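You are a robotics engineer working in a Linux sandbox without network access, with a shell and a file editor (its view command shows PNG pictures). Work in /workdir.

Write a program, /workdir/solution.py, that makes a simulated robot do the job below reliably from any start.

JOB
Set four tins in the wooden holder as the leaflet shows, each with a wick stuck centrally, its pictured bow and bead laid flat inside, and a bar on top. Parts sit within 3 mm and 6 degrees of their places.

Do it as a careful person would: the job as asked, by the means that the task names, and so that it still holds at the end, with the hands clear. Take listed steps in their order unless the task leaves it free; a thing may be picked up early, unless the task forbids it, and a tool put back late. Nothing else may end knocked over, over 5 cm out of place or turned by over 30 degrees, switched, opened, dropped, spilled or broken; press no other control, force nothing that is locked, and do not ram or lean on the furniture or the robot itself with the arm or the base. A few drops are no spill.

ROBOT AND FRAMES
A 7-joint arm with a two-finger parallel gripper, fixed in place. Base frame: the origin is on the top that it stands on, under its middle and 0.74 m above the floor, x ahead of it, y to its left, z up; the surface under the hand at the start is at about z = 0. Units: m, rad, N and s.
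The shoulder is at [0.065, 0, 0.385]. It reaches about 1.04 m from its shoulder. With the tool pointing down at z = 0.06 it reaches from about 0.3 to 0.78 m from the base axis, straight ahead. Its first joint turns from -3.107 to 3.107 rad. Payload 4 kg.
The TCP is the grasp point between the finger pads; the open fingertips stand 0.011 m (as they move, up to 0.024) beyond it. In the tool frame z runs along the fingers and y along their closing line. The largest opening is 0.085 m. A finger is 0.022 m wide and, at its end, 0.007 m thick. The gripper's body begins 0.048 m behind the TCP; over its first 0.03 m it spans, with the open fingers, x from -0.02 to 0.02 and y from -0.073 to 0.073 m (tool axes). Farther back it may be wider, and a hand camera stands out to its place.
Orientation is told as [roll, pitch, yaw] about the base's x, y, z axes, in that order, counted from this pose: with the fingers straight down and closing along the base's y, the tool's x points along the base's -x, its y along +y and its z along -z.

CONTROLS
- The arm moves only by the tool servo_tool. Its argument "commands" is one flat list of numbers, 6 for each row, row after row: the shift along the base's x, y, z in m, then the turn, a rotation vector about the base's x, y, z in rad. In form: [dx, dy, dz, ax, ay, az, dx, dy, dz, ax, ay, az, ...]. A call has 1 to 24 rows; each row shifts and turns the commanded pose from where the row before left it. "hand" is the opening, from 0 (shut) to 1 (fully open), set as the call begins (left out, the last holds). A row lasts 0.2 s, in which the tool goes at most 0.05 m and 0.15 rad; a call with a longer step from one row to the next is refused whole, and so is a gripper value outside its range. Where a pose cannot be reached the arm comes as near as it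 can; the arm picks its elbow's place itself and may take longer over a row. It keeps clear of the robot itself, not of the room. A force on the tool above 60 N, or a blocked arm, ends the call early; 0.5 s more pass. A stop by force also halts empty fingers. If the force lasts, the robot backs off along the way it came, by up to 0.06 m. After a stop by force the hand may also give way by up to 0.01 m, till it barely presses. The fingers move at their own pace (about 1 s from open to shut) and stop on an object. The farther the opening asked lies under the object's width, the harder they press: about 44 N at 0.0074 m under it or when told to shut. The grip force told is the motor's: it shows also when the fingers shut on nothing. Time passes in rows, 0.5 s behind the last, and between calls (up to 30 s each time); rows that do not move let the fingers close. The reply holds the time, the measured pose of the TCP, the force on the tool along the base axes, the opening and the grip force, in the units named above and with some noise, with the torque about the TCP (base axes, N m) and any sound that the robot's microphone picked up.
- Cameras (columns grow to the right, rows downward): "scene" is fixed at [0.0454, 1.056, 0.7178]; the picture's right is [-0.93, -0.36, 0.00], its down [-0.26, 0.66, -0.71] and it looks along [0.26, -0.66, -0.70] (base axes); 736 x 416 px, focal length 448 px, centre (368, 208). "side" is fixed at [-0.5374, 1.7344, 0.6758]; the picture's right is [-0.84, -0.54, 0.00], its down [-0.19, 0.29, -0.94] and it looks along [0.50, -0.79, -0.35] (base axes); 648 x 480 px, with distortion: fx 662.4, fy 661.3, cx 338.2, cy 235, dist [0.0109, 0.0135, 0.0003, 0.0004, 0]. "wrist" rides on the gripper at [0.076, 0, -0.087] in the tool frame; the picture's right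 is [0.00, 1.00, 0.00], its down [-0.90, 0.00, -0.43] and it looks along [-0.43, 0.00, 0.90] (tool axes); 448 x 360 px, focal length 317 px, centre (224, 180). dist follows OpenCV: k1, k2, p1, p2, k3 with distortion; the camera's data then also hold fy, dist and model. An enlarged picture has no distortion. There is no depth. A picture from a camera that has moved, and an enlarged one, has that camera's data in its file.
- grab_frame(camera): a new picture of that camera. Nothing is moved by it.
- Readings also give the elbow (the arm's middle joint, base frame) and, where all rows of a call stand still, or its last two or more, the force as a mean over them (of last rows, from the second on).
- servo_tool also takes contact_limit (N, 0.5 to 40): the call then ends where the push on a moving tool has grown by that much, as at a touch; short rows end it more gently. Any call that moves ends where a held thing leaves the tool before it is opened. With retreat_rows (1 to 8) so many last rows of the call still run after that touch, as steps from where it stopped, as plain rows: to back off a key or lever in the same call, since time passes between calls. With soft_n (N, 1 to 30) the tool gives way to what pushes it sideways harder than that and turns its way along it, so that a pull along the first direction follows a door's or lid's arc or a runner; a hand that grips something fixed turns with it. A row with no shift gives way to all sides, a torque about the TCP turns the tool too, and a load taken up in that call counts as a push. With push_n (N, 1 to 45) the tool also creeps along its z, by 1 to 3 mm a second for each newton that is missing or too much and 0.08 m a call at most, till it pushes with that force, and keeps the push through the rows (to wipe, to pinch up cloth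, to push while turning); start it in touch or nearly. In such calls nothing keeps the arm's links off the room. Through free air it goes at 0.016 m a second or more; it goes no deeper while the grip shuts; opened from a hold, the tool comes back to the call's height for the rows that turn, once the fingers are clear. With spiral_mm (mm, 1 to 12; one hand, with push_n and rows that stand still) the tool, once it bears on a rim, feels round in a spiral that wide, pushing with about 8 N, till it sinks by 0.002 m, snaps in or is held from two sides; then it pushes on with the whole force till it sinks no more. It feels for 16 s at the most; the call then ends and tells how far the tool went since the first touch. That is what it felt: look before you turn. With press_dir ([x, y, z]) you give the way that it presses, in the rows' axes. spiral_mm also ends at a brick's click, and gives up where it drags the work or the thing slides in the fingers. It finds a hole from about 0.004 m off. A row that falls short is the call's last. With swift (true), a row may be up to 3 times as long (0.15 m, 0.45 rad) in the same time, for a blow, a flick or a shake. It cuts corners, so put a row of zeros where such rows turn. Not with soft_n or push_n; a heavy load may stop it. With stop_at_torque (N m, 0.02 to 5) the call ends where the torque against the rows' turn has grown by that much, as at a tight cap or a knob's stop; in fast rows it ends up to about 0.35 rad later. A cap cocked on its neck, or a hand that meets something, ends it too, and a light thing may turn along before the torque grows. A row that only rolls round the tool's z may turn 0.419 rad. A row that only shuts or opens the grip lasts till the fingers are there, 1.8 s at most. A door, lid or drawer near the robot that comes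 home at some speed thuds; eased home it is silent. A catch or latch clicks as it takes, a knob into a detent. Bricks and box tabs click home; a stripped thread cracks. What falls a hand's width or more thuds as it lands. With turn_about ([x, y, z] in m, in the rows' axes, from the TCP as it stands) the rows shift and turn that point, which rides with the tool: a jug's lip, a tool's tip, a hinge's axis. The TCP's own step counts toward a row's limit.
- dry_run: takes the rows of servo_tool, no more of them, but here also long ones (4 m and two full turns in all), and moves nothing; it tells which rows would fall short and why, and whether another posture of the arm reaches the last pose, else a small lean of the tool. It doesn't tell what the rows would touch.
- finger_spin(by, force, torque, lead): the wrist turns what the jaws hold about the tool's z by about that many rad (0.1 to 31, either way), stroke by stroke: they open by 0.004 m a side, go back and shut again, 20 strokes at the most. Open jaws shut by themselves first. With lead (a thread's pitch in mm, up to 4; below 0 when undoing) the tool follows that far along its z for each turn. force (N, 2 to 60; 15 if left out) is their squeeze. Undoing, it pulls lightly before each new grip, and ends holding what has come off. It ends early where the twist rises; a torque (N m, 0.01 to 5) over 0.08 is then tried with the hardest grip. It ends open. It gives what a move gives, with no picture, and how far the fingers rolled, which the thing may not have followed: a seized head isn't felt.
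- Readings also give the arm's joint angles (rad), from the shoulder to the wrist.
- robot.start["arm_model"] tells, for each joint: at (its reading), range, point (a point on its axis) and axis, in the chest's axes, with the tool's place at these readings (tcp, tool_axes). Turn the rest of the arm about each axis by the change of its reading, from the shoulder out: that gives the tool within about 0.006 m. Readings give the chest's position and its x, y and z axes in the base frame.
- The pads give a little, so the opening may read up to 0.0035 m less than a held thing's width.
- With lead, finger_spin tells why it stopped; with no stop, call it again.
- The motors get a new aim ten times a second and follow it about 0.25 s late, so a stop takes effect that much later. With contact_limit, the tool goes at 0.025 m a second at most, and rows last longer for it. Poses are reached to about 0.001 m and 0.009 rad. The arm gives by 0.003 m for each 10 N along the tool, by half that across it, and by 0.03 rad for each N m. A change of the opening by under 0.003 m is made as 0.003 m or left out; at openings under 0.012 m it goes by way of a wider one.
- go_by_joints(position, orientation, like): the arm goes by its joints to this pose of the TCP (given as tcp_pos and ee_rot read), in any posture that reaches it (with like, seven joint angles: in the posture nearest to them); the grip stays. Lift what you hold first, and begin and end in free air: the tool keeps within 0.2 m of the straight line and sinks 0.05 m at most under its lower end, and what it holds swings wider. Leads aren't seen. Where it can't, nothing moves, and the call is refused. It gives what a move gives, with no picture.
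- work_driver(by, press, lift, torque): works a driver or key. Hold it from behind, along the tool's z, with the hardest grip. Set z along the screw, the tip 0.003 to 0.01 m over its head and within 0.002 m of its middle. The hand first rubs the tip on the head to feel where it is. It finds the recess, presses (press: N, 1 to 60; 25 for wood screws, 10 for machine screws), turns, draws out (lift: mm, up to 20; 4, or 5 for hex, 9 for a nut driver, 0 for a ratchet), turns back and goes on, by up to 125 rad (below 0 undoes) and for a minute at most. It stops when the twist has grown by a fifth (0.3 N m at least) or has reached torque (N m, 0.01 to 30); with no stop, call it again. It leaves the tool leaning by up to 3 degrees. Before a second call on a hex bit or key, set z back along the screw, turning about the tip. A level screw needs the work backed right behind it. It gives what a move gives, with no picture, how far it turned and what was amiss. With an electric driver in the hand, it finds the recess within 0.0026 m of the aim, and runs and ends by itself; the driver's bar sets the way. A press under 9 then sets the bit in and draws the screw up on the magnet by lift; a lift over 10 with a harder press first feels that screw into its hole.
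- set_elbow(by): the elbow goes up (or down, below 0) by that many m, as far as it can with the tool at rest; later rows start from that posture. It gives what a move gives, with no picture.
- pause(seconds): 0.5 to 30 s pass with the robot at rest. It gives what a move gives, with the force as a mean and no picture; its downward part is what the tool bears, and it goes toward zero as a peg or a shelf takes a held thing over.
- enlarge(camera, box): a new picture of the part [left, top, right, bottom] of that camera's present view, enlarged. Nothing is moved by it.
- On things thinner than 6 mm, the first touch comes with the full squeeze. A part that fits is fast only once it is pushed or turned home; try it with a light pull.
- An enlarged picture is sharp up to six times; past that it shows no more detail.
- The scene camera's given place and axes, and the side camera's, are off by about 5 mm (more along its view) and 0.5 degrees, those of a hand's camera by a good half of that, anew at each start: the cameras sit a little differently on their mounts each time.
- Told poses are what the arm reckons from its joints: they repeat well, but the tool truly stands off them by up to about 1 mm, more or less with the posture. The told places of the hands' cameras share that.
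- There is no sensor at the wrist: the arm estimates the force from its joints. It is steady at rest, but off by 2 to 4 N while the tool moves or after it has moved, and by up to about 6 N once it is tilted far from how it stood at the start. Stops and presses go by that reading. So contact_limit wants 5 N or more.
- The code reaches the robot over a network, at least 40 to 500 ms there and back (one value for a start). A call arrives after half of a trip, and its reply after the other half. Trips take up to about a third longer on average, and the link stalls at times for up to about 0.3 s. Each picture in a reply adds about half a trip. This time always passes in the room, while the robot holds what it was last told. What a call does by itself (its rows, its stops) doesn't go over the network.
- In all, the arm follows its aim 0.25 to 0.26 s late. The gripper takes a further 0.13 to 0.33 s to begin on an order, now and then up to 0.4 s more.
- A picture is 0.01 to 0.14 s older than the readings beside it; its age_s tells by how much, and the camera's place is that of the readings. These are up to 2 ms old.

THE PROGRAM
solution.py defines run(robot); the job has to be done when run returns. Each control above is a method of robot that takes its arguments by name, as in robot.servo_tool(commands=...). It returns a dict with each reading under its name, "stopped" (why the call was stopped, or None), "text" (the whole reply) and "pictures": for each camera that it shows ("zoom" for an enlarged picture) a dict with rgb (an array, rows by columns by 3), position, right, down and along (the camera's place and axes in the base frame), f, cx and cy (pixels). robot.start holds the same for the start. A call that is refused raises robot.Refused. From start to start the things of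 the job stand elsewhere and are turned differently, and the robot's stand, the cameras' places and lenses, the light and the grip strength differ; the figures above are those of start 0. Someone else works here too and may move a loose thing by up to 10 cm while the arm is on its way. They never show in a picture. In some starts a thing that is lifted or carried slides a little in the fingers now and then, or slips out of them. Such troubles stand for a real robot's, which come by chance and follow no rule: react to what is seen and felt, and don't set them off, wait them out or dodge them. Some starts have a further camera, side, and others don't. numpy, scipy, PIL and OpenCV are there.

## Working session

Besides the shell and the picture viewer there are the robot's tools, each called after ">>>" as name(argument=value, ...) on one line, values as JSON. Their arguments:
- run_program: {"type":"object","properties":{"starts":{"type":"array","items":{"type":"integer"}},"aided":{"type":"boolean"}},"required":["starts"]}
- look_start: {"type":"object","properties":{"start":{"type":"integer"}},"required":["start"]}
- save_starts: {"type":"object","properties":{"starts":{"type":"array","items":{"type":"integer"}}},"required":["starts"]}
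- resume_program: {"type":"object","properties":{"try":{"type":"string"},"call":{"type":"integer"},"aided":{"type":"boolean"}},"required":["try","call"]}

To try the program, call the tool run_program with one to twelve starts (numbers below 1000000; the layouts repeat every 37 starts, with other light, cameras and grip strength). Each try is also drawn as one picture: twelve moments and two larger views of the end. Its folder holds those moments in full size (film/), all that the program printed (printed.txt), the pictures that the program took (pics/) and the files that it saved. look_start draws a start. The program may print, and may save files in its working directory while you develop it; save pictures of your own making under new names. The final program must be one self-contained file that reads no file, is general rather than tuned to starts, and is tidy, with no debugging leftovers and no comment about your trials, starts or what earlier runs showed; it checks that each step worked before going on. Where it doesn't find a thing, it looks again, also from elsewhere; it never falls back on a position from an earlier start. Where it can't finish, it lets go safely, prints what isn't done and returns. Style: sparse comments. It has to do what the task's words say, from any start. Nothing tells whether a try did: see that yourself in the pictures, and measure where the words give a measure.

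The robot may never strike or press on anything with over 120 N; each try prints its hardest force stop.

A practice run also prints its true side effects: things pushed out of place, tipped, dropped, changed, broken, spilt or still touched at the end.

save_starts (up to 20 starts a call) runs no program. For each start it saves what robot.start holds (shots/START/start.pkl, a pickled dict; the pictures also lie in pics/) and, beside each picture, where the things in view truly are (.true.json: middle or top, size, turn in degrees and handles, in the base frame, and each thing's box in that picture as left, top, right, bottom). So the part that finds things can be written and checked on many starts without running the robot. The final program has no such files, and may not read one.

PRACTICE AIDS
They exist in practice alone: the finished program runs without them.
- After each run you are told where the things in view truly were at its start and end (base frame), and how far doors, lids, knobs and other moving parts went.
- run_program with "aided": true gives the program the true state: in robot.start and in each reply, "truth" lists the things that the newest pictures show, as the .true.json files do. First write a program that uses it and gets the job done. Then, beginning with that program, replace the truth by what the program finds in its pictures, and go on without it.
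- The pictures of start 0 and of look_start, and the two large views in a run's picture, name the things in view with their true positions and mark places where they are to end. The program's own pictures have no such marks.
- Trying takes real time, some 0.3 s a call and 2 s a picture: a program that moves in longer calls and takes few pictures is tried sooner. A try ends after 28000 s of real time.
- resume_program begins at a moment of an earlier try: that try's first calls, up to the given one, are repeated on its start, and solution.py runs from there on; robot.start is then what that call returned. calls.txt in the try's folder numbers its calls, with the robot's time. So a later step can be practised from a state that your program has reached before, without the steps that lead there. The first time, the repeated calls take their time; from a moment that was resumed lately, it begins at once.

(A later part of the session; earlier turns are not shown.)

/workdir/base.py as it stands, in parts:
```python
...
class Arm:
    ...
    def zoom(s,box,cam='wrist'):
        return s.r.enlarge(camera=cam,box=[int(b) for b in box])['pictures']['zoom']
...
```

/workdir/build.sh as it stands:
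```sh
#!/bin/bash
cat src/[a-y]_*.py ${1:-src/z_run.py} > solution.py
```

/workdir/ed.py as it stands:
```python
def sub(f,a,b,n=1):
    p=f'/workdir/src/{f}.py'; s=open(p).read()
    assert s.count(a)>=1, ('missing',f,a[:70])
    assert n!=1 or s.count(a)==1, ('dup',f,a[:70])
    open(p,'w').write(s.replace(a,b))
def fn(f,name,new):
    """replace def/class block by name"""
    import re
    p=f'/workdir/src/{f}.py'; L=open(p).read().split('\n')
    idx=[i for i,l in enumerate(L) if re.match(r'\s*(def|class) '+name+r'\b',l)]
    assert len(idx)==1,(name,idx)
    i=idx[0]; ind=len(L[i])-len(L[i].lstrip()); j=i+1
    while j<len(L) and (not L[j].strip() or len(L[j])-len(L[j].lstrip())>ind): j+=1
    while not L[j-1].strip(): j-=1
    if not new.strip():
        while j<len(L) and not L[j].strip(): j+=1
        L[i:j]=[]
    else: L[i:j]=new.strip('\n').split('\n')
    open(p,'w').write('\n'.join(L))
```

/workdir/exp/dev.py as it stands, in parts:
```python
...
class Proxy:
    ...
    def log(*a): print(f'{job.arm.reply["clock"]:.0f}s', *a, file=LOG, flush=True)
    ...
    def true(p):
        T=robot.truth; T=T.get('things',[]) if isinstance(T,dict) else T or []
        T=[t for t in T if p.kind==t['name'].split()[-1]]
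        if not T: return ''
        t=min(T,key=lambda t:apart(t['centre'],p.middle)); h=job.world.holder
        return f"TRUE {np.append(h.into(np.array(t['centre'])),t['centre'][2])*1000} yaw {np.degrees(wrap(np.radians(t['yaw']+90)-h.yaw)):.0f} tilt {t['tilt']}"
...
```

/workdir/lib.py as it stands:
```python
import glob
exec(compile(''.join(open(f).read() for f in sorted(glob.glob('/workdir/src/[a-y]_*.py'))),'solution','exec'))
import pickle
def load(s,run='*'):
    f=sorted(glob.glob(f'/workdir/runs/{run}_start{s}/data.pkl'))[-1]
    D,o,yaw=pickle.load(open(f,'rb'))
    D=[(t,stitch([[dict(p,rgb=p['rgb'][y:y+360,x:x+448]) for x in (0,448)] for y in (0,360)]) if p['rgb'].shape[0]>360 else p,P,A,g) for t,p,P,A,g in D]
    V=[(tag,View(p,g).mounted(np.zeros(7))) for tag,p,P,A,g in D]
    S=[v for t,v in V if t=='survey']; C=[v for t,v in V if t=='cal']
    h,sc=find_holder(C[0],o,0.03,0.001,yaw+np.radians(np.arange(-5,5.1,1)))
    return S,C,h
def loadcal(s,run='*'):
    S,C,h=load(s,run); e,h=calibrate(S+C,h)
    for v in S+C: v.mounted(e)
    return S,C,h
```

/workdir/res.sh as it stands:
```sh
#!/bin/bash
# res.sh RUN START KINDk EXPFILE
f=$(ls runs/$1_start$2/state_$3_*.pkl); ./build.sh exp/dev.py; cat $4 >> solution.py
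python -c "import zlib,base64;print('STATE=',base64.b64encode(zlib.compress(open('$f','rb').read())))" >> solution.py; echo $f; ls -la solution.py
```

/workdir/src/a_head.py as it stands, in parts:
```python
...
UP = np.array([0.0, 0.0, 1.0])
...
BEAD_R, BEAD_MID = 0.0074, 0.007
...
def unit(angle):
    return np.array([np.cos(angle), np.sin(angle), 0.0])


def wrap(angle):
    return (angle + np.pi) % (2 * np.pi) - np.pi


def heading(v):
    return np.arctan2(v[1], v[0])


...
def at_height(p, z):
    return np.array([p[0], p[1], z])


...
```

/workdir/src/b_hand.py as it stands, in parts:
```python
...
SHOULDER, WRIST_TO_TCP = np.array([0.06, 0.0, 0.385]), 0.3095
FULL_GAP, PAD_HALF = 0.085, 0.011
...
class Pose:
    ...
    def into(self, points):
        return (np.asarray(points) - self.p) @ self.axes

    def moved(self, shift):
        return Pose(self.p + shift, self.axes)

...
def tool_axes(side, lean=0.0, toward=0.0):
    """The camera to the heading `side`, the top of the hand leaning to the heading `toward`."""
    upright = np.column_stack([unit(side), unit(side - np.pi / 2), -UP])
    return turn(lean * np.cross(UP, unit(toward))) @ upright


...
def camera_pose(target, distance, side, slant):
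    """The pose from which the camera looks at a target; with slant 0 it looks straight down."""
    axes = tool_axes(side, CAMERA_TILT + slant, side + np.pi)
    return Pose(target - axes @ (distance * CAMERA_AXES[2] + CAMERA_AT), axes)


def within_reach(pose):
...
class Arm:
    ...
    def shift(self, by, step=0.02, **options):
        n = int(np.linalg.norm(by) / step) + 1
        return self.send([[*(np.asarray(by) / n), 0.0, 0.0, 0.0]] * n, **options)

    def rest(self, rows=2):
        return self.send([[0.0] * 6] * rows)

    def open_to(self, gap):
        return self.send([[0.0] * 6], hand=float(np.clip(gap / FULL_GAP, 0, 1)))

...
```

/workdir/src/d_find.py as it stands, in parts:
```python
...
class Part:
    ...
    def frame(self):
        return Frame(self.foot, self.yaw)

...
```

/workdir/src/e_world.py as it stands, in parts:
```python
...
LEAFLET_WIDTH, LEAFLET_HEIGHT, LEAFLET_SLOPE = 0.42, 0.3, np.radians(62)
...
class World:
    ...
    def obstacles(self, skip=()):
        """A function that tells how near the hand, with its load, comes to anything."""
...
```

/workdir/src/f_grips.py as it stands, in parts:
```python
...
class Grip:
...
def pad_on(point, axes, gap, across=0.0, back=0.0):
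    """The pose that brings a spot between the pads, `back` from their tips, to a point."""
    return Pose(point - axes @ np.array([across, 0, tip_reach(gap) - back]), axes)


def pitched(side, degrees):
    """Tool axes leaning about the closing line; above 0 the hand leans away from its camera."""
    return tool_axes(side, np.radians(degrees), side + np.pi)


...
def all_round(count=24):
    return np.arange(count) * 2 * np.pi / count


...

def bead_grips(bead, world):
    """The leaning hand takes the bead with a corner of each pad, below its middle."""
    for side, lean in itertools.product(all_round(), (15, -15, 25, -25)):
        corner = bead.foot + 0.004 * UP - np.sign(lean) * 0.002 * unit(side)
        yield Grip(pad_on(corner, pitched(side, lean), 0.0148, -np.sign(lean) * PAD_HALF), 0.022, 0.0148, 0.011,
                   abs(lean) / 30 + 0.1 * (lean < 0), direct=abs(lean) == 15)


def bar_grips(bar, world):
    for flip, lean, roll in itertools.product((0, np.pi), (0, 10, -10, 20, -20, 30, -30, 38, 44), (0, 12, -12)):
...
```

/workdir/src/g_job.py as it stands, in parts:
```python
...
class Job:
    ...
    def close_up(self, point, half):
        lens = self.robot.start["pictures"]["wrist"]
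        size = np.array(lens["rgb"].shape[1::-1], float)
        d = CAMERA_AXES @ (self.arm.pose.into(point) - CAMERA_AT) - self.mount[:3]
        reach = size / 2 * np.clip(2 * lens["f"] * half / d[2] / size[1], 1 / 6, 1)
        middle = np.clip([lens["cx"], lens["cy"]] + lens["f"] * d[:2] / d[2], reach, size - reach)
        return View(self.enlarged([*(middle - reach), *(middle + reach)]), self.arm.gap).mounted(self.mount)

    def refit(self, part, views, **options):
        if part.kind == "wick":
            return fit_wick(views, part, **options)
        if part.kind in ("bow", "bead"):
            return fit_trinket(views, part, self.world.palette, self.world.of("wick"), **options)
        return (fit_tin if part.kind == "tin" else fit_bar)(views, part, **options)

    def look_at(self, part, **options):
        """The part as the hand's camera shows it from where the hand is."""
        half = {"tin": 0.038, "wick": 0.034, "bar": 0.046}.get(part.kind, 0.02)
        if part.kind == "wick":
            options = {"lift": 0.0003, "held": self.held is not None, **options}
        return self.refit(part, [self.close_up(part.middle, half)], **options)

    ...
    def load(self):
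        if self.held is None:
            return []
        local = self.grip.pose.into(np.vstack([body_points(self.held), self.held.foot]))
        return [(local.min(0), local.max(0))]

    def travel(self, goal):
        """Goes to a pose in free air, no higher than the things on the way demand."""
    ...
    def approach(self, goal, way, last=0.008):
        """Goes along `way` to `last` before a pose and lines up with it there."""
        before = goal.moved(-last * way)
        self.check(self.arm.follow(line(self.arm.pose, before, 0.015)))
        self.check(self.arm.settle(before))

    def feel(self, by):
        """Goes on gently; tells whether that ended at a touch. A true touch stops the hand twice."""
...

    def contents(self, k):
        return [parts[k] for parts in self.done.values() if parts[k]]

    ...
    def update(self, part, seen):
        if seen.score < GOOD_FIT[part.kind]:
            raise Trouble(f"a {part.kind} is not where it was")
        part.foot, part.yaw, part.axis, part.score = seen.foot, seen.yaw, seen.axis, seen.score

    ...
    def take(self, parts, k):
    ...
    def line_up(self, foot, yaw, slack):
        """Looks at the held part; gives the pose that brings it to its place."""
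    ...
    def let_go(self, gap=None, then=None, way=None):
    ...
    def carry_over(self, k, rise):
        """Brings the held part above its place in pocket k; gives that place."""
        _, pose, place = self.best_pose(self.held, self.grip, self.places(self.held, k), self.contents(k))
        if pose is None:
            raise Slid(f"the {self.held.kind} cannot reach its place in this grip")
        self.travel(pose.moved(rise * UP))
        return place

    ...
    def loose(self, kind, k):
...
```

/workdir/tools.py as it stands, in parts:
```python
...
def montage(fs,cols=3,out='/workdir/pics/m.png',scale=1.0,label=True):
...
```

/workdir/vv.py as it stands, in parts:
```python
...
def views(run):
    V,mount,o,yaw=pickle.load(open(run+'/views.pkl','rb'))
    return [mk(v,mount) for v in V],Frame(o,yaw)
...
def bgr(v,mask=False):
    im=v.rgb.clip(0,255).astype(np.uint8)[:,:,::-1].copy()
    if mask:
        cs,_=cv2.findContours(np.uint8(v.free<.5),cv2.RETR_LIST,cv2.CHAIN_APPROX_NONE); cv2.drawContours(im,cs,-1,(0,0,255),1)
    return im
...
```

View /workdir/pics/m.png

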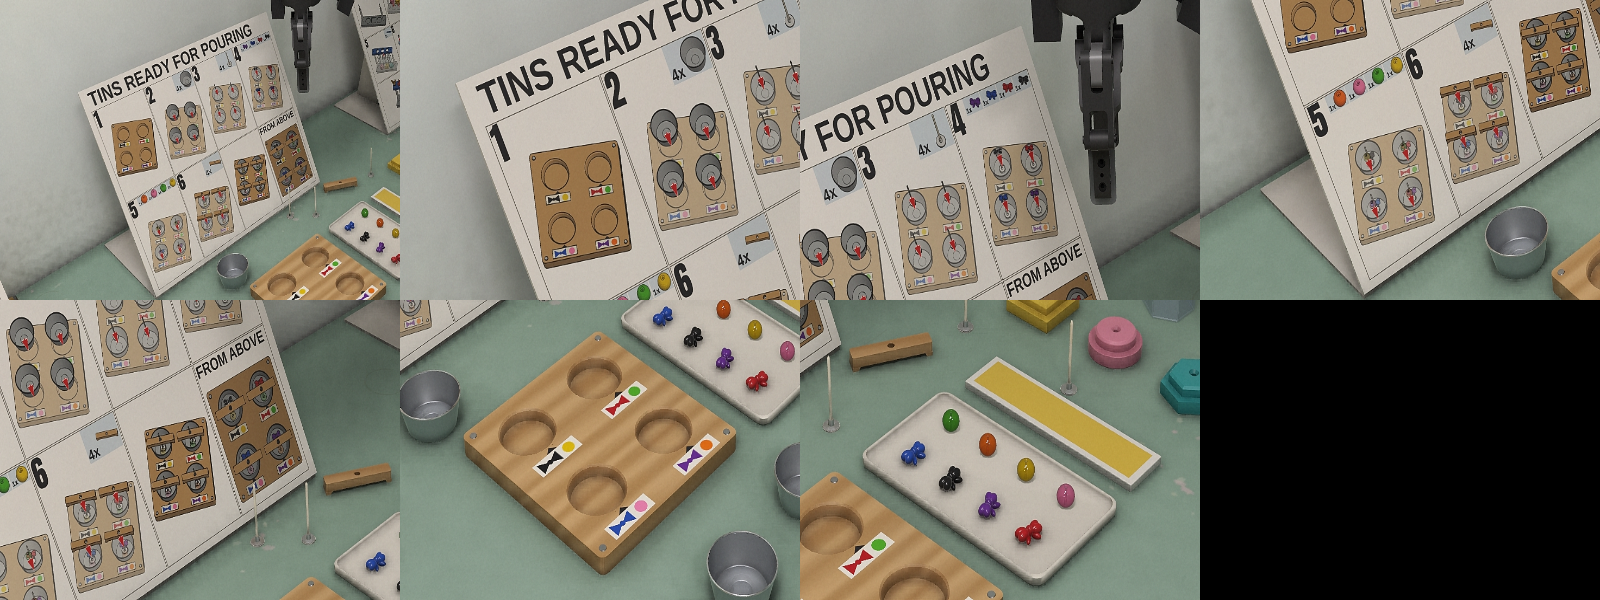

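View /workdir/runs/028_start0/film.png

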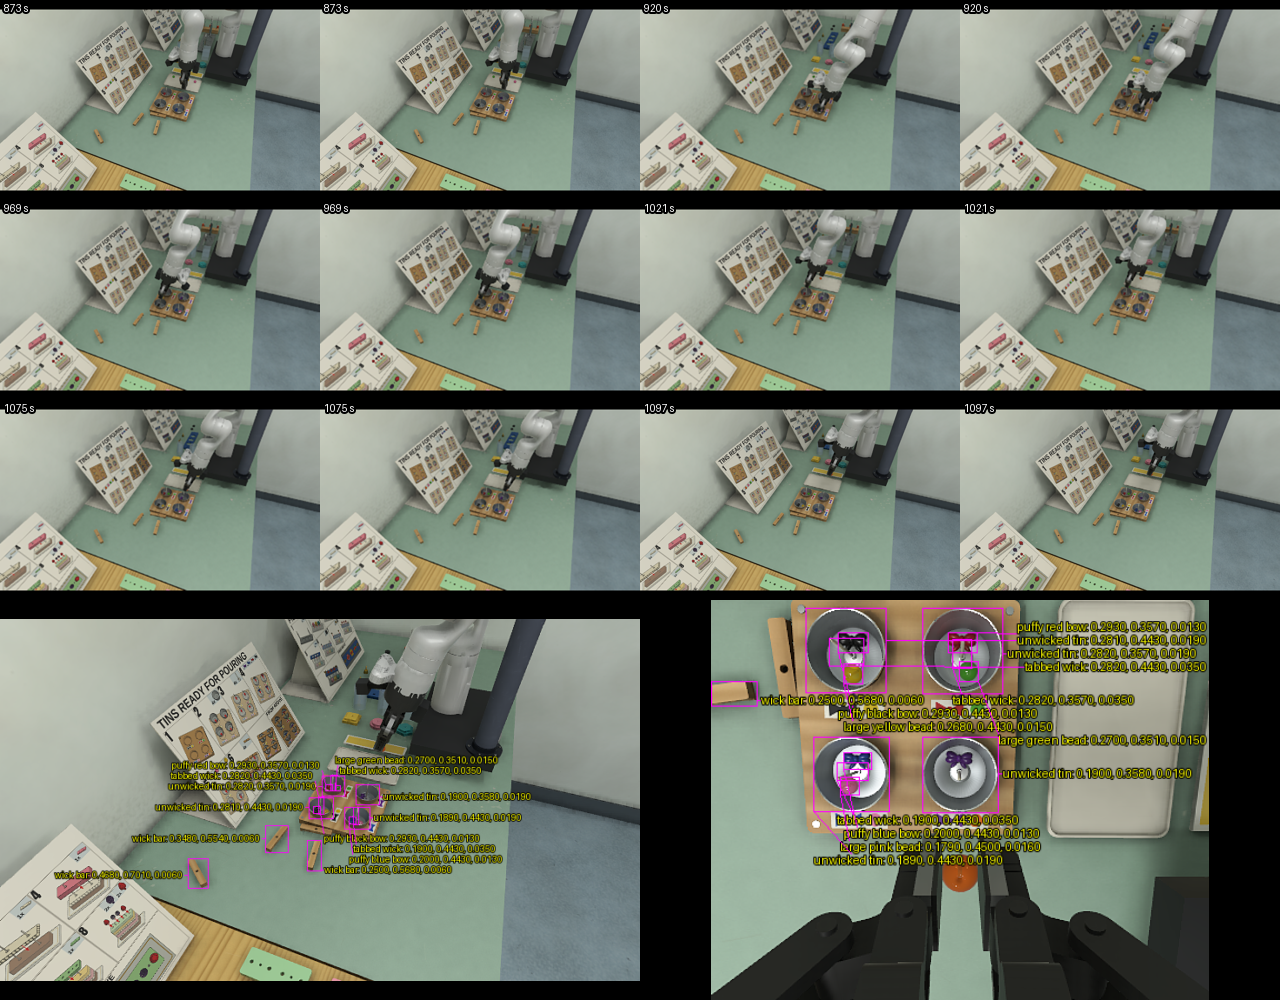

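```bash
cd /workdir && ls shots/0 shots/0/pics start0 start0/pics; python - <<E
import json
d=json.load(open('shots/0/pics/000_scene.true.json'))
print(type(d), d.keys() if isinstance(d,dict) else len(d))
T=d['things'] if isinstance(d,dict) else d
for t in T: print({k:v for k,v in t.items() if k!='box'})
if isinstance(d,dict):
    for k in d:
        if k!='things': print(k,d[k])
E
```

```text
shots/0:
pics
start.pkl

shots/0/pics:
000_scene.json
000_scene.png
000_scene.true.json
000_side.json
000_side.png
000_side.true.json
000_wrist.json
000_wrist.png
000_wrist.true.json

start0:
pics

start0/pics:
000_scene.json
000_scene.png
000_side.json
000_side.png
000_wrist.json
000_wrist.png
<class 'dict'> dict_keys(['time_s', 'things'])
{'name': 'unwicked tin', 'centre': [0.212, 0.672, 0.013], 'size': [0.057, 0.057, 0.026], 'yaw': -129.0, 'tilt': 0, 'foot_top_z': [0.0, 0.026]}
{'name': 'tabbed wick', 'centre': [0.19, 0.301, 0.027], 'size': [0.015, 0.015, 0.054], 'yaw': -136.0, 'tilt': 0, 'foot_top_z': [0.0, 0.054]}
{'name': 'puffy black bow', 'centre': [0.251, 0.247, 0.008], 'size': [0.023, 0.013, 0.008], 'yaw': -80.0, 'tilt': 0, 'foot_top_z': [0.004, 0.012]}
{'name': 'large yellow bead', 'centre': [0.209, 0.201, 0.011], 'size': [0.015, 0.014, 0.014], 'yaw': -90.0, 'tilt': 0, 'foot_top_z': [0.004, 0.018]}
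{'name': 'wick bar', 'centre': [0.468, 0.701, 0.006], 'size': [0.076, 0.014, 0.011], 'yaw': 145.0, 'tilt': 0, 'foot_top_z': [0.0, 0.011]}
{'name': 'unwicked tin', 'centre': [0.073, 0.474, 0.013], 'size': [0.057, 0.057, 0.026], 'yaw': 24.0, 'tilt': 0, 'foot_top_z': [0.0, 0.026]}
{'name': 'tabbed wick', 'centre': [0.37, 0.261, 0.027], 'size': [0.015, 0.015, 0.054], 'yaw': 70.0, 'tilt': 0, 'foot_top_z': [0.0, 0.054]}
{'name': 'puffy red bow', 'centre': [0.167, 0.247, 0.008], 'size': [0.023, 0.013, 0.008], 'yaw': -105.0, 'tilt': 0, 'foot_top_z': [0.004, 0.012]}
{'name': 'large green bead', 'centre': [0.293, 0.201, 0.011], 'size': [0.015, 0.014, 0.014], 'yaw': -90.0, 'tilt': 0, 'foot_top_z': [0.004, 0.018]}
{'name': 'wick bar', 'centre': [0.348, 0.554, 0.006], 'size': [0.076, 0.014, 0.011], 'yaw': -97.0, 'tilt': 0, 'foot_top_z': [0.0, 0.011]}
{'name': 'unwicked tin', 'centre': [0.39, 0.443, 0.013], 'size': [0.057, 0.057, 0.026], 'yaw': 142.0, 'tilt': 0, 'foot_top_z': [0.0, 0.026]}
{'name': 'tabbed wick', 'centre': [0.391, 0.089, 0.027], 'size': [0.015, 0.015, 0.054], 'yaw': -164.0, 'tilt': 0, 'foot_top_z': [0.0, 0.054]}
{'name': 'puffy blue bow', 'centre': [0.293, 0.247, 0.008], 'size': [0.023, 0.013, 0.008], 'yaw': -90.0, 'tilt': 0, 'foot_top_z': [0.004, 0.012]}
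{'name': 'large pink bead', 'centre': [0.167, 0.201, 0.011], 'size': [0.015, 0.014, 0.014], 'yaw': -90.0, 'tilt': 0, 'foot_top_z': [0.004, 0.018]}
{'name': 'wick bar', 'centre': [0.25, 0.568, 0.006], 'size': [0.076, 0.014, 0.011], 'yaw': 98.0, 'tilt': 0, 'foot_top_z': [0.0, 0.011]}
{'name': 'unwicked tin', 'centre': [0.072, 0.671, 0.013], 'size': [0.057, 0.057, 0.026], 'yaw': -63.0, 'tilt': 0, 'foot_top_z': [0.0, 0.026]}
time_s 0.0
```

```bash
cd /workdir && python - <<E
from vv import *
import glob
fs=sorted(glob.glob('runs/004_start0/pics/*zoom.png'))+sorted(glob.glob('runs/005_start0/pics/*zoom.png'))[:9]
ims=[cv2.resize(cv2.imread(f),(300,240)) for f in fs]
for i,f in zip(ims,fs): cv2.putText(i,f[5:8]+f[-13:-9],(3,14),0,.5,(0,255,255))
montage(ims,4)
E
```

```text
(no output)
```

View /workdir/pics/m.png

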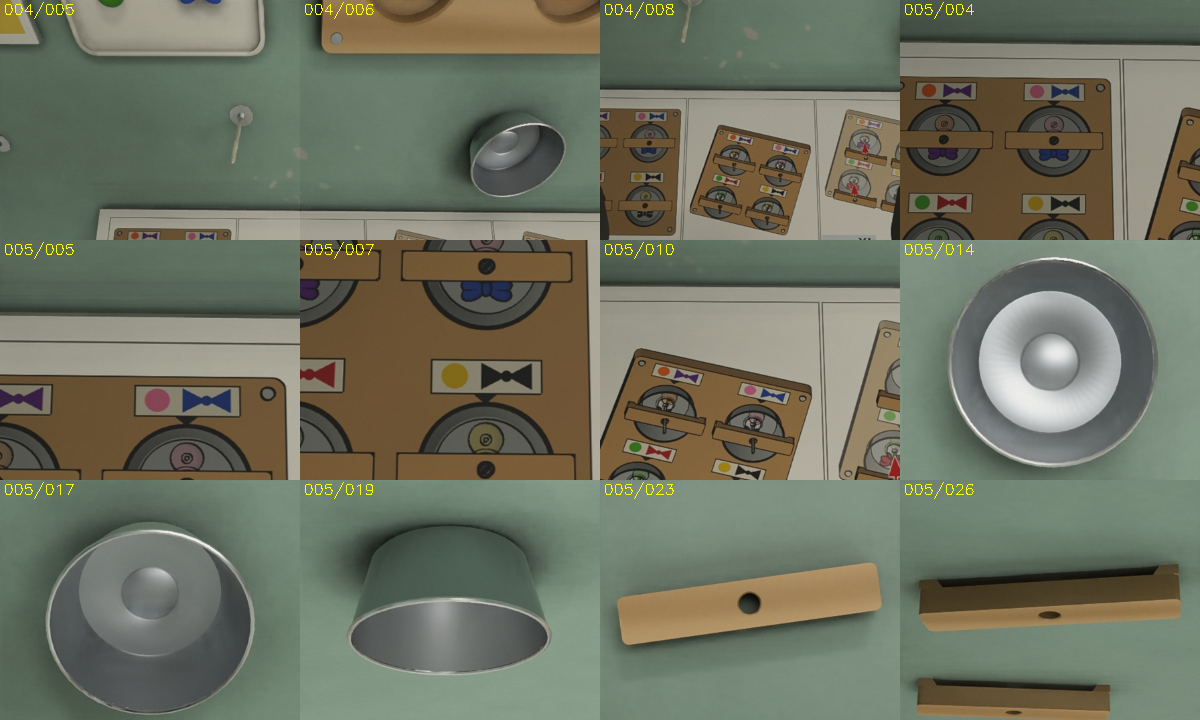

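```bash
cd /workdir && python - <<E
from vv import *
im=cv2.imread('runs/005_start0/pics/007_zoom.png'); print(im.shape)
im=cv2.resize(im,None,fx=2.8,fy=2.8,interpolation=cv2.INTER_CUBIC)
im=np.clip(im.astype(float)*1.7,0,255).astype(np.uint8)
cv2.imwrite('pics/m.png',im)
E
```

```text
(360, 448, 3)
```

View /workdir/pics/m.png

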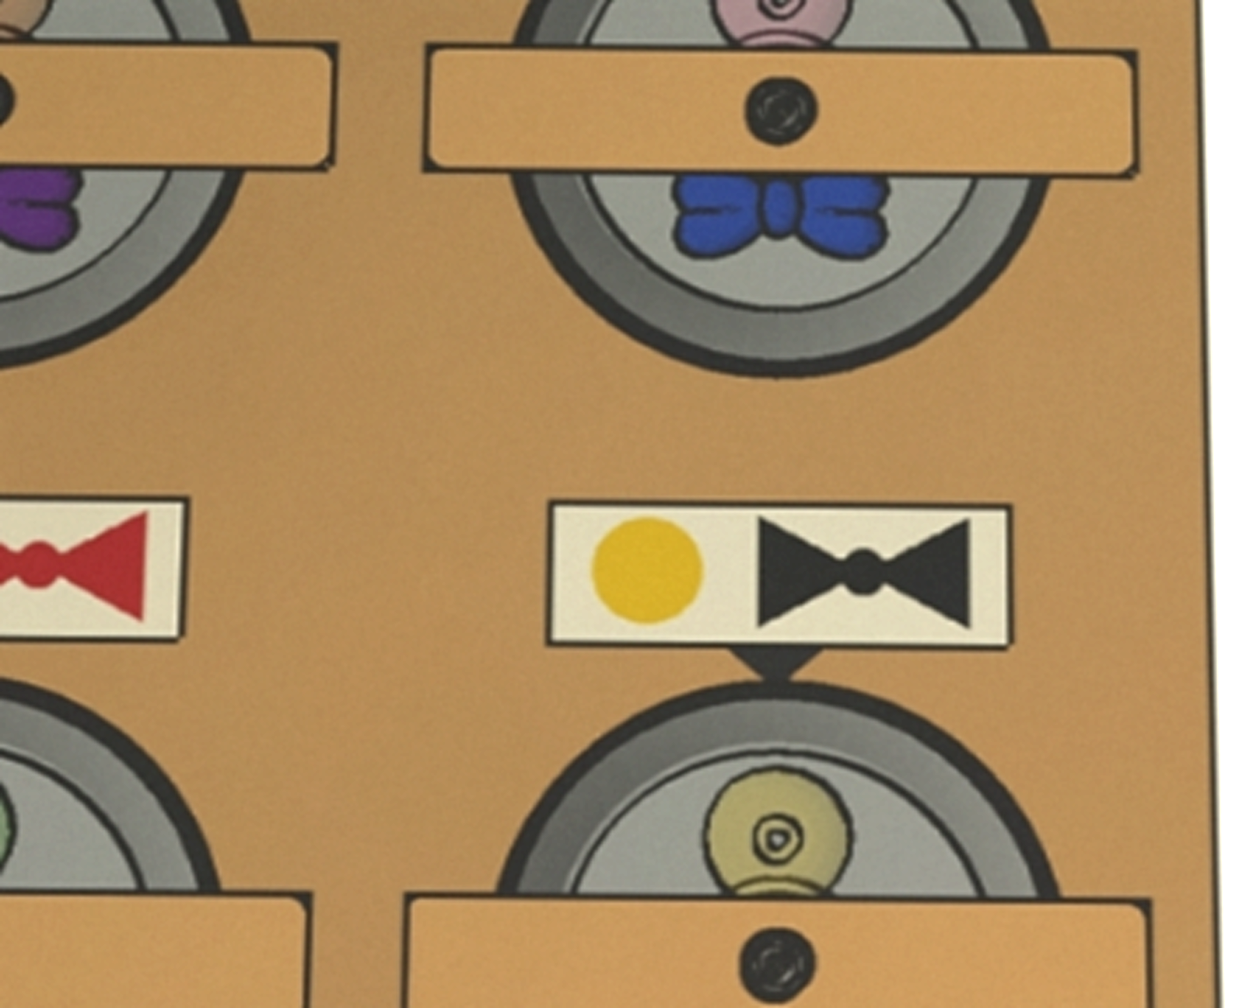

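```bash
cd /workdir && python - <<'E'
from ed import *
fn('f_grips','bead_grips','''
def bead_grips(bead, world):
    """The pads take the bead with a corner; a slight lean keeps their other corner above the bow."""
    for side, lean in itertools.product(all_round(), (5, -5, 15, -15, 25, -25)):
        beyond = 0.0018 if abs(lean) == 5 else 0.003
        corner = bead.foot + (BEAD_MID - 0.0025) * UP - np.sign(lean) * beyond * unit(side)
        yield Grip(pad_on(corner, pitched(side, lean), 0.0148, -np.sign(lean) * PAD_HALF), 0.022, 0.0148, 0.011,
                   abs(lean) / 30 + 0.3 * (lean < 0), direct=abs(lean) == 5)
''')
sub('g_job','''    def contents(self, k):''','''    def sight(self, k):
        """Looks at the tin of pocket k from where the hand is; what is in the tin goes with it."""
        tin = self.done["tin"][k]
        before = tin.foot
        self.update(tin, self.look_at(tin))
        for part in self.contents(k)[1:]:
            part.foot = part.foot + tin.foot - before
        return tin

    def contents(self, k):''')
E
cat > exp/bead.py <<'E'
def experiment(job,log):
    arm=job.arm
    def top(k):
        pose=camera_pose(job.done['tin'][k].foot,0.2,heading(job.holder.origin-SHOULDER),0.0)
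        arm.open_to(0.06); job.travel(pose); arm.rest(1)
        v=job.close_up(job.done['tin'][k].foot+0.005*UP,0.024)
        for p in job.contents(k):
            s=job.refit(p,[v],**({'lift':0.0003,'held':True} if p.kind=='wick' else {}))
            log('TOP',p.kind,job.holder.into(s.foot)*1000,round(np.degrees(wrap(s.yaw-job.holder.yaw)),1),round(s.score,2),job.true(p))
    for k,out in enumerate((0.009,0.0105,0.0115,0.0125)):
        job.take(job.loose('bow',k),k)
        bow=job.held
        foot,yaw=job.carry_over(k,0.064)
        job.sight(k); wick=job.done['wick'][k]
        foot=at_height(wick.foot+out*unit(yaw),foot[2])
        goal=job.line_up(foot+0.0095*UP,yaw,0.003)
        job.approach(goal,-UP,0.056)
        job.approach(goal,-UP,0.018)
        job.feel(goal.p-arm.pose.p)
        log('AIM',out,np.append(job.world.holder.into(foot),foot[2])*1000,'miss',(arm.pose.p-goal.p)*1000)
        arm.open_to(0.0245); arm.rest(1); log('gap',arm.gap)
        job.let_go(0.016,way=0.07*UP)
        bow.foot=foot; bow.yaw=yaw; bow.placed=True; job.done['bow'][k]=bow
        top(k)
    for k,(out,gap) in enumerate(((0.0132,0.018),(0.0132,0.018),(0.0132,0.0185),(0.0132,0.019))):
        job.take(job.loose('bead',k),k)
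        bead=job.held
        foot,yaw=job.carry_over(k,0.064)
        job.sight(k); wick=job.done['wick'][k]
        foot=at_height(wick.foot-out*unit(yaw),foot[2])
        goal=job.line_up(foot+0.0004*UP,None,0.003)
        job.approach(goal,-UP,0.056)
        job.approach(goal,-UP,0.008)
        job.feel(goal.p-arm.pose.p)
        log('AIM',np.append(job.world.holder.into(foot),foot[2])*1000,'miss',(arm.pose.p-goal.p)*1000)
        b=replace(bead,foot=foot)
        job.look_at(b)
        arm.open_to(gap); arm.rest(1); log('gap',arm.gap)
        job.look_at(b)
        job.held=None
        arm.shift(0.014*UP,0.004)
        arm.shift(0.056*UP,0.012)
        bead.foot=foot; bead.placed=True; job.done['bead'][k]=bead
        top(k)
E
./res.sh 024 0 bow0 exp/bead.py
```

```text
runs/024_start0/state_bow0_487.pkl
-rw-r--r-- 1 agent agent 594467 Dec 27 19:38 solution.py
```

>>> resume_program(try="024_start0", call=487, aided=true)

```text
start 0: the program ran to its end; ended at 864 s after 141 calls; force stops 0; side effects: none; picture: runs/029_start0/film.png
truly, at the start (base frame, m): unwicked tin middle [0.212, 0.672, 0.013], turned -129.0 degrees; tabbed wick middle [0.19, 0.301, 0.027], turned -136.0 degrees; puffy black bow middle [0.251, 0.247, 0.008], turned -80.0 degrees; large yellow bead middle [0.209, 0.201, 0.011], turned -90.0 degrees; wick bar middle [0.468, 0.701, 0.006], turned 145.0 degrees; unwicked tin middle [0.073, 0.474, 0.013], turned 24.0 degrees; tabbed wick middle [0.37, 0.261, 0.027], turned 70.0 degrees; puffy red bow middle [0.167, 0.247, 0.008], turned -105.0 degrees; large green bead middle [0.293, 0.201, 0.011], turned -90.0 degrees; wick bar middle [0.348, 0.554, 0.006], turned -97.0 degrees; unwicked tin middle [0.39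, 0.443, 0.013], turned 142.0 degrees; tabbed wick middle [0.391, 0.089, 0.027], turned -164.0 degrees; puffy blue bow middle [0.293, 0.247, 0.008], turned -90.0 degrees; large pink bead middle [0.167, 0.201, 0.011], turned -90.0 degrees; wick bar middle [0.25, 0.568, 0.006], turned 98.0 degrees; unwicked tin middle [0.072, 0.671, 0.013], turned -63.0 degrees
truly, at the end (base frame, m): unwicked tin middle [0.282, 0.357, 0.019], turned -143.0 degrees; tabbed wick middle [0.282, 0.357, 0.035], turned -143.0 degrees; puffy black bow middle [0.293, 0.443, 0.013], turned -89.0 degrees; large yellow bead middle [0.209, 0.201, 0.011], turned -90.0 degrees; wick bar middle [0.468, 0.701, 0.006], turned 145.0 degrees; unwicked tin middle [0.281, 0.443, 0.019], turned -7.0 degrees; tabbed wick middle [0.282, 0.443, 0.035], turned 85.0 degrees; puffy red bow middle [0.296, 0.357, 0.013], turned -86.0 degrees; large green bead middle [0.293, 0.201, 0.011], turned -90.0 degrees; wick bar middle [0.348, 0.554, 0.006], turned -97.0 degrees; unwicked tin middle [0.19, 0.357, 0.019], turned -174.0 degrees; tabbed wick middle [0.19, 0.443, 0.035], turned -103.0 degrees; puffy blue bow middle [0.2, 0.443, 0.013], turned -90.0 degrees; large pink bead middle [0.167, 0.201, 0.011], turned -90.0 degrees; wick bar middle [0.25, 0.568, 0.006], turned 98.0 degrees; unwicked tin middle [0.189, 0.443, 0.019], turned -78.0 degrees
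Stopping: the arm did not reach its pose
Not done: bead 1, bead 2, bead 3, bead 4, bar 1, bar 2, bar 3, bar 4
real 80
```

```bash
cd /workdir && ./lg 029 0 | grep -vE "PLAN|feel|TOP tin"
```

```text
661s look #0 bow [ 57.31 -153.52 4. ] yaw -0.1 sc 0.92 d [ 0.24 -0.56] -0.2 TRUE [ 57.04 -153.55 8. ] yaw -0 tilt 0
671s took gap 0.0229 17.0 q [ 1. 0.8 0.2 2.2 -0.6 0.2 -0.2]
675s look #1 tin [-45.55 42.64 6. ] yaw -0.0 sc 1.00 d [-0.04 -0.47] 0.0 TRUE [-45.88 42.5 19. ] yaw 12 tilt 0
675s look #2 bow [-36.37 42. 71. ] yaw -0.1 sc 0.86 d [ 0.23 -0.52] -0.0 TRUE [-36.88 41.49 75. ] yaw -0 tilt 0
686s AIM 0.009 [-36.32 41.89 8. ] miss [-0.45 0.64 -0.3 ]
688s gap 0.0245
701s TOP wick [-45.14 42.75] -0.0 1.0 TRUE [-45.88 42.5 35. ] yaw -13 tilt 0
701s TOP bow [-35.9 42.99] -0.3 0.89 TRUE [-35.88 42.49 13. ] yaw -0 tilt 7
708s look #4 bow [ 15.28 -153.5 4. ] yaw 10.1 sc 0.95 d [ 0.19 -0.3 ] 0.3 TRUE [ 15.04 -153.53 8. ] yaw 10 tilt 0
722s took gap 0.0229 16.3 q [ 1. 0.7 0. 2.3 -0.5 0.1 -0.3]
725s look #5 tin [46.47 42.51 6. ] yaw -0.0 sc 0.98 d [ 0.21 -0.88] 0.0 TRUE [45.12 42.46 19. ] yaw 84 tilt 0
725s look #6 bow [55.58 42.72 72.28] yaw -0.2 sc 0.61 d [ 0.45 -0.48] -0.2 TRUE [55.12 42.45 76. ] yaw -0 tilt 0
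735s AIM 0.0105 [56.95 41.83 8. ] miss [-0.48 0.42 -0.32]
738s gap 0.0245
751s TOP wick [47.06 42.41] -0.0 1.0 TRUE [46.12 42.46 35. ] yaw 175 tilt 0
751s TOP bow [56.76 42.37] 1.2 0.96 TRUE [57.12 42.45 13. ] yaw 1 tilt 7
762s look #8 bow [ -67.92 -153.57 4. ] yaw -15.0 sc 0.90 d [ 1.14 -0.67] -0.0 TRUE [ -68.96 -153.49 8. ] yaw -15 tilt 0
778s took gap 0.0229 17.5 q [ 0.5 0.9 -0.2 2.3 -0.5 0.3 -0.4]
781s look #9 tin [ 47.06 -43.87 6. ] yaw -0.0 sc 0.98 d [ 0.39 -0.71] 0.0 TRUE [ 45.09 -43.54 19. ] yaw -54 tilt 0
781s look #10 bow [ 55.87 -44.22 71.89] yaw 0.0 sc 0.83 d [ 0.28 -0.17] 0.1 TRUE [ 55.09 -44.55 76. ] yaw -0 tilt 0
796s touch gap 0.0229
797s touch gap 0.0229
797s AIM 0.0115 [ 58.16 -44.95 8. ] miss [ 0.6 -0.98 4.49]
800s gap 0.0245
813s TOP wick [ 47.02 -43.72] -0.0 1.0 TRUE [ 46.09 -43.54 35. ] yaw -53 tilt 0
813s TOP bow [ 59.83 -43.61] 4.4 0.87 TRUE [ 60.09 -43.55 13. ] yaw 4 tilt 0
819s look #12 bow [ -26.61 -153.05 4. ] yaw 19.9 sc 0.90 d [ 0.37 -0.18] -0.3 TRUE [ 60.09 -43.55 13. ] yaw 4 tilt 0
834s took gap 0.0229 16.3 q [ 0.9 0.8 -0. 2.3 -0.3 0.3 -0.3]
836s look #13 tin [-45.16 -43.5 6. ] yaw -0.0 sc 0.99 d [ 0.09 -0.83] 0.0 TRUE [-45.91 -43.5 19. ] yaw -81 tilt 0
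836s look #14 bow [-36.69 -43.2 72.09] yaw -0.1 sc 0.80 d [ 0.34 -0.02] -0.2 TRUE [-35.88 42.49 13. ] yaw -0 tilt 7
843s AIM 0.0125 [-32.47 -43.62 8. ] miss [-0.62 0.43 2.89]
846s gap 0.0239
!! Stopping: the arm did not reach its pose
!! Not done: bead 1, bead 2, bead 3, bead 4, bar 1, bar 2, bar 3, bar 4
!! real 80
```

```bash
cd /workdir && cat > exp/drag.py <<'E'
def experiment(job,log):
    arm=job.arm
    def top(k,kinds=('wick','bow')):
        side=job.holder.yaw
        pose=camera_pose(job.done['tin'][k].foot,0.2,side,0.0)
        job.travel(pose); arm.rest(1)
        v=job.close_up(job.done['tin'][k].foot+0.005*UP,0.024); S={}
        for kind in kinds:
            p=job.done[kind][k]
            s=S[kind]=job.refit(p,[v],**({'lift':0.0003,'held':True} if p.kind=='wick' else {}))
            p.foot=at_height(s.foot,p.foot[2]); p.yaw=s.yaw
        log('TOP',(job.holder.into(S['bow'].foot)-job.holder.into(S['wick'].foot))*1000,round(np.degrees(wrap(S['bow'].yaw-job.holder.yaw)),1),round(S['bow'].score,2),job.true(p))
    arm.open_to(0.010)
    for k in (1,2,0):
        top(k)
        for step in range(7):
            bow=job.done['bow'][k]; yaw=job.holder.yaw
            axes=tool_axes(yaw)
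            goal=pad_on(bow.frame.out([0.006,0],bow.foot[2]+0.0078),axes,0.010,PAD_HALF)
            job.travel(goal.moved(0.055*UP))
            job.approach(goal,-UP,0.004)
            t=job.feel(-0.007*UP); z=arm.pose.p[2]-goal.p[2]
            arm.shift(-0.0008*UP); p0=arm.pose.p; f0=arm.force
            want=0.0005 if step<6 else -0.003
            for _ in range(14):
                left=want-(arm.pose.p-p0)@unit(yaw)
                if left*np.sign(want)<0.0001: break
                arm.shift(np.sign(want)*max(0.0002,0.5*abs(left))*unit(yaw))
            log('drag',t,round(z*1000,1),(arm.pose.p-p0)*1000,f0,arm.force,_)
            arm.shift(0.003*UP,0.001); arm.shift(0.055*UP,0.012)
            top(k)
E
./res.sh 024 0 bead0 exp/drag.py
```

```text
runs/024_start0/state_bead0_640.pkl
-rw-r--r-- 1 agent agent 593931 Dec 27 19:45 solution.py
```

>>> resume_program(try="024_start0", call=640, aided=true)

```text
start 0: the program ran to its end; ended at 1389 s after 363 calls; force stops 0; side effects: none; picture: runs/030_start0/film.png
truly, at the start (base frame, m): unwicked tin middle [0.212, 0.672, 0.013], turned -129.0 degrees; tabbed wick middle [0.19, 0.301, 0.027], turned -136.0 degrees; puffy black bow middle [0.251, 0.247, 0.008], turned -80.0 degrees; large yellow bead middle [0.209, 0.201, 0.011], turned -90.0 degrees; wick bar middle [0.468, 0.701, 0.006], turned 145.0 degrees; unwicked tin middle [0.073, 0.474, 0.013], turned 24.0 degrees; tabbed wick middle [0.37, 0.261, 0.027], turned 70.0 degrees; puffy red bow middle [0.167, 0.247, 0.008], turned -105.0 degrees; large green bead middle [0.293, 0.201, 0.011], turned -90.0 degrees; wick bar middle [0.348, 0.554, 0.006], turned -97.0 degrees; unwicked tin middle [0.39, 0.443, 0.013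], turned 142.0 degrees; tabbed wick middle [0.391, 0.089, 0.027], turned -164.0 degrees; puffy blue bow middle [0.293, 0.247, 0.008], turned -90.0 degrees; large pink bead middle [0.167, 0.201, 0.011], turned -90.0 degrees; wick bar middle [0.25, 0.568, 0.006], turned 98.0 degrees; unwicked tin middle [0.072, 0.671, 0.013], turned -63.0 degrees
truly, at the end (base frame, m): unwicked tin middle [0.281, 0.357, 0.019], turned -140.0 degrees; tabbed wick middle [0.281, 0.357, 0.035], turned -139.0 degrees; puffy black bow middle [0.295, 0.445, 0.013], turned -81.0 degrees; large yellow bead middle [0.209, 0.201, 0.011], turned -90.0 degrees; wick bar middle [0.468, 0.701, 0.006], turned 145.0 degrees; unwicked tin middle [0.281, 0.443, 0.019], turned -1.0 degrees; tabbed wick middle [0.281, 0.444, 0.035], turned 91.0 degrees; puffy red bow middle [0.295, 0.358, 0.013], turned -85.0 degrees; large green bead middle [0.293, 0.201, 0.011], turned -90.0 degrees; wick bar middle [0.348, 0.554, 0.006], turned -97.0 degrees; unwicked tin middle [0.19, 0.358, 0.019], turned -172.0 degrees; tabbed wick middle [0.19, 0.443, 0.035], turned -104.0 degrees; puffy blue bow middle [0.204, 0.443, 0.013], turned -88.0 degrees; large pink bead middle [0.167, 0.201, 0.011], turned -90.0 degrees; wick bar middle [0.25, 0.568, 0.006], turned 98.0 degrees; unwicked tin middle [0.189, 0.443, 0.019], turned -78.0 degrees
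Not done: bead 1, bead 2, bead 3, bead 4, bar 1, bar 2, bar 3, bar 4
real 211
```

```bash
cd /workdir && ./lg 030 0 | grep -E "TOP|drag|!!"
```

```text
883s TOP [8.64 0.38] 0.4 0.96 TRUE [56.12 43.45 13. ] yaw -0 tilt 8
896s drag True 1.5 [ 0.7 -0.3 -0.3] [ 0.1 -0.4 2.9] [-0.8 0.3 3.5] 4
904s TOP [9.49 0.91] 2.1 0.96 TRUE [57.12 44.45 13. ] yaw 2 tilt 7
917s drag True 1.5 [ 0.6 -0.1 0.1] [-0.6 0.2 2. ] [-1.6 1. 2.3] 4
924s TOP [10.09 1.6 ] 3.2 0.96 TRUE [57.12 44.45 13. ] yaw 3 tilt 7
940s drag True 1.6 [ 0.8 -0.2 0.1] [-0.5 1. 2.6] [-0.9 1.7 3.3] 3
947s TOP [10.79 1.29] 3.0 0.96 TRUE [58.12 44.45 13. ] yaw 3 tilt 6
966s drag True 1.4 [0.9 0. 0. ] [-0.7 -0.6 1.8] [-2. 0.2 2.3] 5
973s TOP [12.11 1.15] 3.7 0.96 TRUE [59.12 45.45 13. ] yaw 4 tilt 6
992s drag True 1.3 [ 0.5 0.3 -0.1] [-0.9 0.7 1. ] [-1.5 0.5 1.8] 6
999s TOP [13.04 1.88] 5.8 0.96 TRUE [60.12 45.45 12. ] yaw 6 tilt 0
1022s drag True 0.4 [ 0.5 -0.2 0. ] [-1.3 0.8 1.9] [-4. 0.9 2.6] 9
1029s TOP [13.24 1.55] 9.1 0.97 TRUE [61.12 44.45 13. ] yaw 9 tilt 0
1047s drag True 0.7 [-3.1 0.3 -0.5] [-1.5 -2.2 2.2] [ 1. -1.7 2.3] 7
1054s TOP [12.58 2.06] 9.1 0.95 TRUE [59.12 44.45 13. ] yaw 9 tilt 0
1061s TOP [10.04 1.19] -0.2 0.86 TRUE [ 57.09 -43.55 13. ] yaw -0 tilt 7
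1076s drag True 1.3 [0.7 0.4 0. ] [-1.9 0.9 1.6] [-2.6 0.9 1.9] 4
1083s TOP [10.22 1.21] 0.2 0.86 TRUE [ 57.09 -42.55 13. ] yaw -0 tilt 7
1094s drag True 1.4 [0.5 0.5 0. ] [-2.1 1.3 1.5] [-3. 1.1 1.4] 2
1102s TOP [10.78 1.42] 0.4 0.84 TRUE [ 58.09 -42.55 13. ] yaw -0 tilt 6
1117s drag True 1.3 [0.7 0.2 0.1] [-1.1 1.2 1.6] [-2.1 0.8 2.1] 2
1124s TOP [11.48 1.87] 0.6 0.88 TRUE [ 59.09 -41.55 13. ] yaw 1 tilt 6
1141s drag True 1.4 [ 0.8 0.3 -0.1] [-1.5 0.2 3.8] [-2.5 -0.4 4.3] 3
1148s TOP [12.35 2.49] 1.2 0.85 TRUE [ 60.09 -41.55 13. ] yaw 1 tilt 5
1167s drag True 0.9 [ 1.1 -0.8 0.4] [-1. 0.7 1.6] [-2.8 0.7 -0.1] 6
1174s TOP [13.3 1.91] 3.4 0.84 TRUE [ 61.09 -41.55 13. ] yaw 3 tilt 0
1194s drag True 0.2 [ 0.9 -0.5 0.3] [0.4 1.8 3.1] [-2.4 2.2 3.7] 10
1201s TOP [13.27 1.66] 6.0 0.85 TRUE [ 61.09 -42.55 13. ] yaw 6 tilt 0
1217s drag True 0.4 [-3.8 -0.1 -0.2] [-0.8 0.1 1.5] [1.5 0.4 2.4] 5
1225s TOP [12.7 1.57] 5.5 0.89 TRUE [ 59.09 -42.55 13. ] yaw 5 tilt 0
1229s TOP [ 9.07 -0.15] 0.1 0.93 TRUE [-35.88 42.49 13. ] yaw -0 tilt 8
1246s drag True 1.4 [ 0.8 -0.1 0. ] [-1.3 0.6 1.1] [-1.8 -0.4 1.9] 3
1253s TOP [10.78 -1.35] 2.2 0.91 TRUE [-34.88 42.49 13. ] yaw 2 tilt 7
1270s drag True 1.3 [ 0.9 -0.1 0.1] [-0.5 0.3 2.5] [-1.6 1.4 2.3] 4
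1278s TOP [11.16 -0.56] 2.6 0.88 TRUE [-33.88 42.49 13. ] yaw 3 tilt 6
1290s drag True 1.5 [ 0.7 -0.5 -0.2] [-0.7 0.7 3.1] [-1.9 1.3 3.2] 3
1297s TOP [11.55 0.02] 3.5 0.91 TRUE [-32.88 42.49 13. ] yaw 4 tilt 6
1312s drag True 1.2 [ 0.4 0.2 -0.1] [-2.2 1.7 3.9] [-3. 1.8 4.3] 5
1319s TOP [12.19 0.52] 3.9 0.9 TRUE [-31.88 42.49 13. ] yaw 4 tilt 5
1334s drag True 1.2 [ 0.7 0.4 -0.6] [-0.9 -0.9 3.9] [-1.5 0. 2.5] 3
1342s TOP [12.71 0.75] 3.4 0.93 TRUE [-31.88 42.49 13. ] yaw 3 tilt 0
1354s drag True 0.2 [0.5 0. 0. ] [-0.4 1.7 3.1] [-1.7 2.1 3.5] 3
1362s TOP [12.64 0.6 ] 2.4 0.93 TRUE [-30.88 42.49 13. ] yaw 2 tilt 0
1378s drag True 0.3 [-3. 0. 0.1] [-0.5 0.9 0.6] [2.2 1.4 0.5] 7
1385s TOP [12.74 0.35] 1.8 0.93 TRUE [-31.88 42.49 13. ] yaw 2 tilt 0
!! Not done: bead 1, bead 2, bead 3, bead 4, bar 1, bar 2, bar 3, bar 4
!! real 211
```

```bash
cd /workdir && cat > exp/leaf.py <<'E'
def experiment(job,log):
    arm=job.arm; L=job.world.leaflet
    def at(s,y): return L.out([s*np.cos(LEAFLET_SLOPE),y],s*np.sin(LEAFLET_SLOPE))
    arm.open_to(0.085)
    for y in (0.15,0.05,-0.05,-0.15):
        pose=camera_pose(at(0.07,y),0.23,L.yaw+np.pi,np.radians(-48))
        log(y,within_reach(pose),job.world.obstacles()(pose,0.085))
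        try: job.travel(pose)
        except Trouble as t: log(t); continue
        arm.rest(2)
        job.close_up(at(0.07,y),0.06)
        for s in (0.045,0.08):
            for dy in (0.02,-0.02): job.close_up(at(s,y+dy),0.02)
E
./res.sh 024 0 bead0 exp/leaf.py
```

```text
runs/024_start0/state_bead0_640.pkl
-rw-r--r-- 1 agent agent 592937 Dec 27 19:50 solution.py
```

>>> resume_program(try="024_start0", call=640)

```text
start 0: the program ran to its end; ended at 909 s after 33 calls; force stops 0; side effects: none; picture: runs/031_start0/film.png
truly, at the start (base frame, m): unwicked tin middle [0.212, 0.672, 0.013], turned -129.0 degrees; tabbed wick middle [0.19, 0.301, 0.027], turned -136.0 degrees; puffy black bow middle [0.251, 0.247, 0.008], turned -80.0 degrees; large yellow bead middle [0.209, 0.201, 0.011], turned -90.0 degrees; wick bar middle [0.468, 0.701, 0.006], turned 145.0 degrees; unwicked tin middle [0.073, 0.474, 0.013], turned 24.0 degrees; tabbed wick middle [0.37, 0.261, 0.027], turned 70.0 degrees; puffy red bow middle [0.167, 0.247, 0.008], turned -105.0 degrees; large green bead middle [0.293, 0.201, 0.011], turned -90.0 degrees; wick bar middle [0.348, 0.554, 0.006], turned -97.0 degrees; unwicked tin middle [0.39, 0.443, 0.013], turned 142.0 degrees; tabbed wick middle [0.391, 0.089, 0.027], turned -164.0 degrees; puffy blue bow middle [0.293, 0.247, 0.008], turned -90.0 degrees; large pink bead middle [0.167, 0.201, 0.011], turned -90.0 degrees; wick bar middle [0.25, 0.568, 0.006], turned 98.0 degrees; unwicked tin middle [0.072, 0.671, 0.013], turned -63.0 degrees
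truly, at the end (base frame, m): unwicked tin middle [0.281, 0.357, 0.019], turned -144.0 degrees; tabbed wick middle [0.282, 0.357, 0.035], turned -143.0 degrees; puffy black bow middle [0.292, 0.444, 0.013], turned -90.0 degrees; large yellow bead middle [0.209, 0.201, 0.011], turned -90.0 degrees; wick bar middle [0.468, 0.701, 0.006], turned 145.0 degrees; unwicked tin middle [0.282, 0.444, 0.019], turned -5.0 degrees; tabbed wick middle [0.282, 0.444, 0.035], turned 87.0 degrees; puffy red bow middle [0.293, 0.357, 0.013], turned -90.0 degrees; large green bead middle [0.293, 0.201, 0.011], turned -90.0 degrees; wick bar middle [0.348, 0.554, 0.006], turned -97.0 degrees; unwicked tin middle [0.19, 0.358, 0.019], turned -172.0 degrees; tabbed wick middle [0.19, 0.443, 0.035], turned -104.0 degrees; puffy blue bow middle [0.2, 0.443, 0.013], turned -90.0 degrees; large pink bead middle [0.167, 0.201, 0.011], turned -90.0 degrees; wick bar middle [0.25, 0.568, 0.006], turned 98.0 degrees; unwicked tin middle [0.189, 0.443, 0.019], turned -78.0 degrees
Not done: bead 1, bead 2, bead 3, bead 4, bar 1, bar 2, bar 3, bar 4
real 14
```

```bash
cd /workdir && ./lg 031 0; python - <<E
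from vv import *
V,h=views('runs/031_start0'); print(len(V))
montage([cv2.resize(bgr(v)[::-1,::-1],(300,240)) for v in V],5)
E
```

```text
877s 0.15 True 0.035
886s 0.05 True 0.035
892s -0.05 True 0.035
898s -0.15 True 0.035
!! Not done: bead 1, bead 2, bead 3, bead 4, bar 1, bar 2, bar 3, bar 4
!! real 14
20
```

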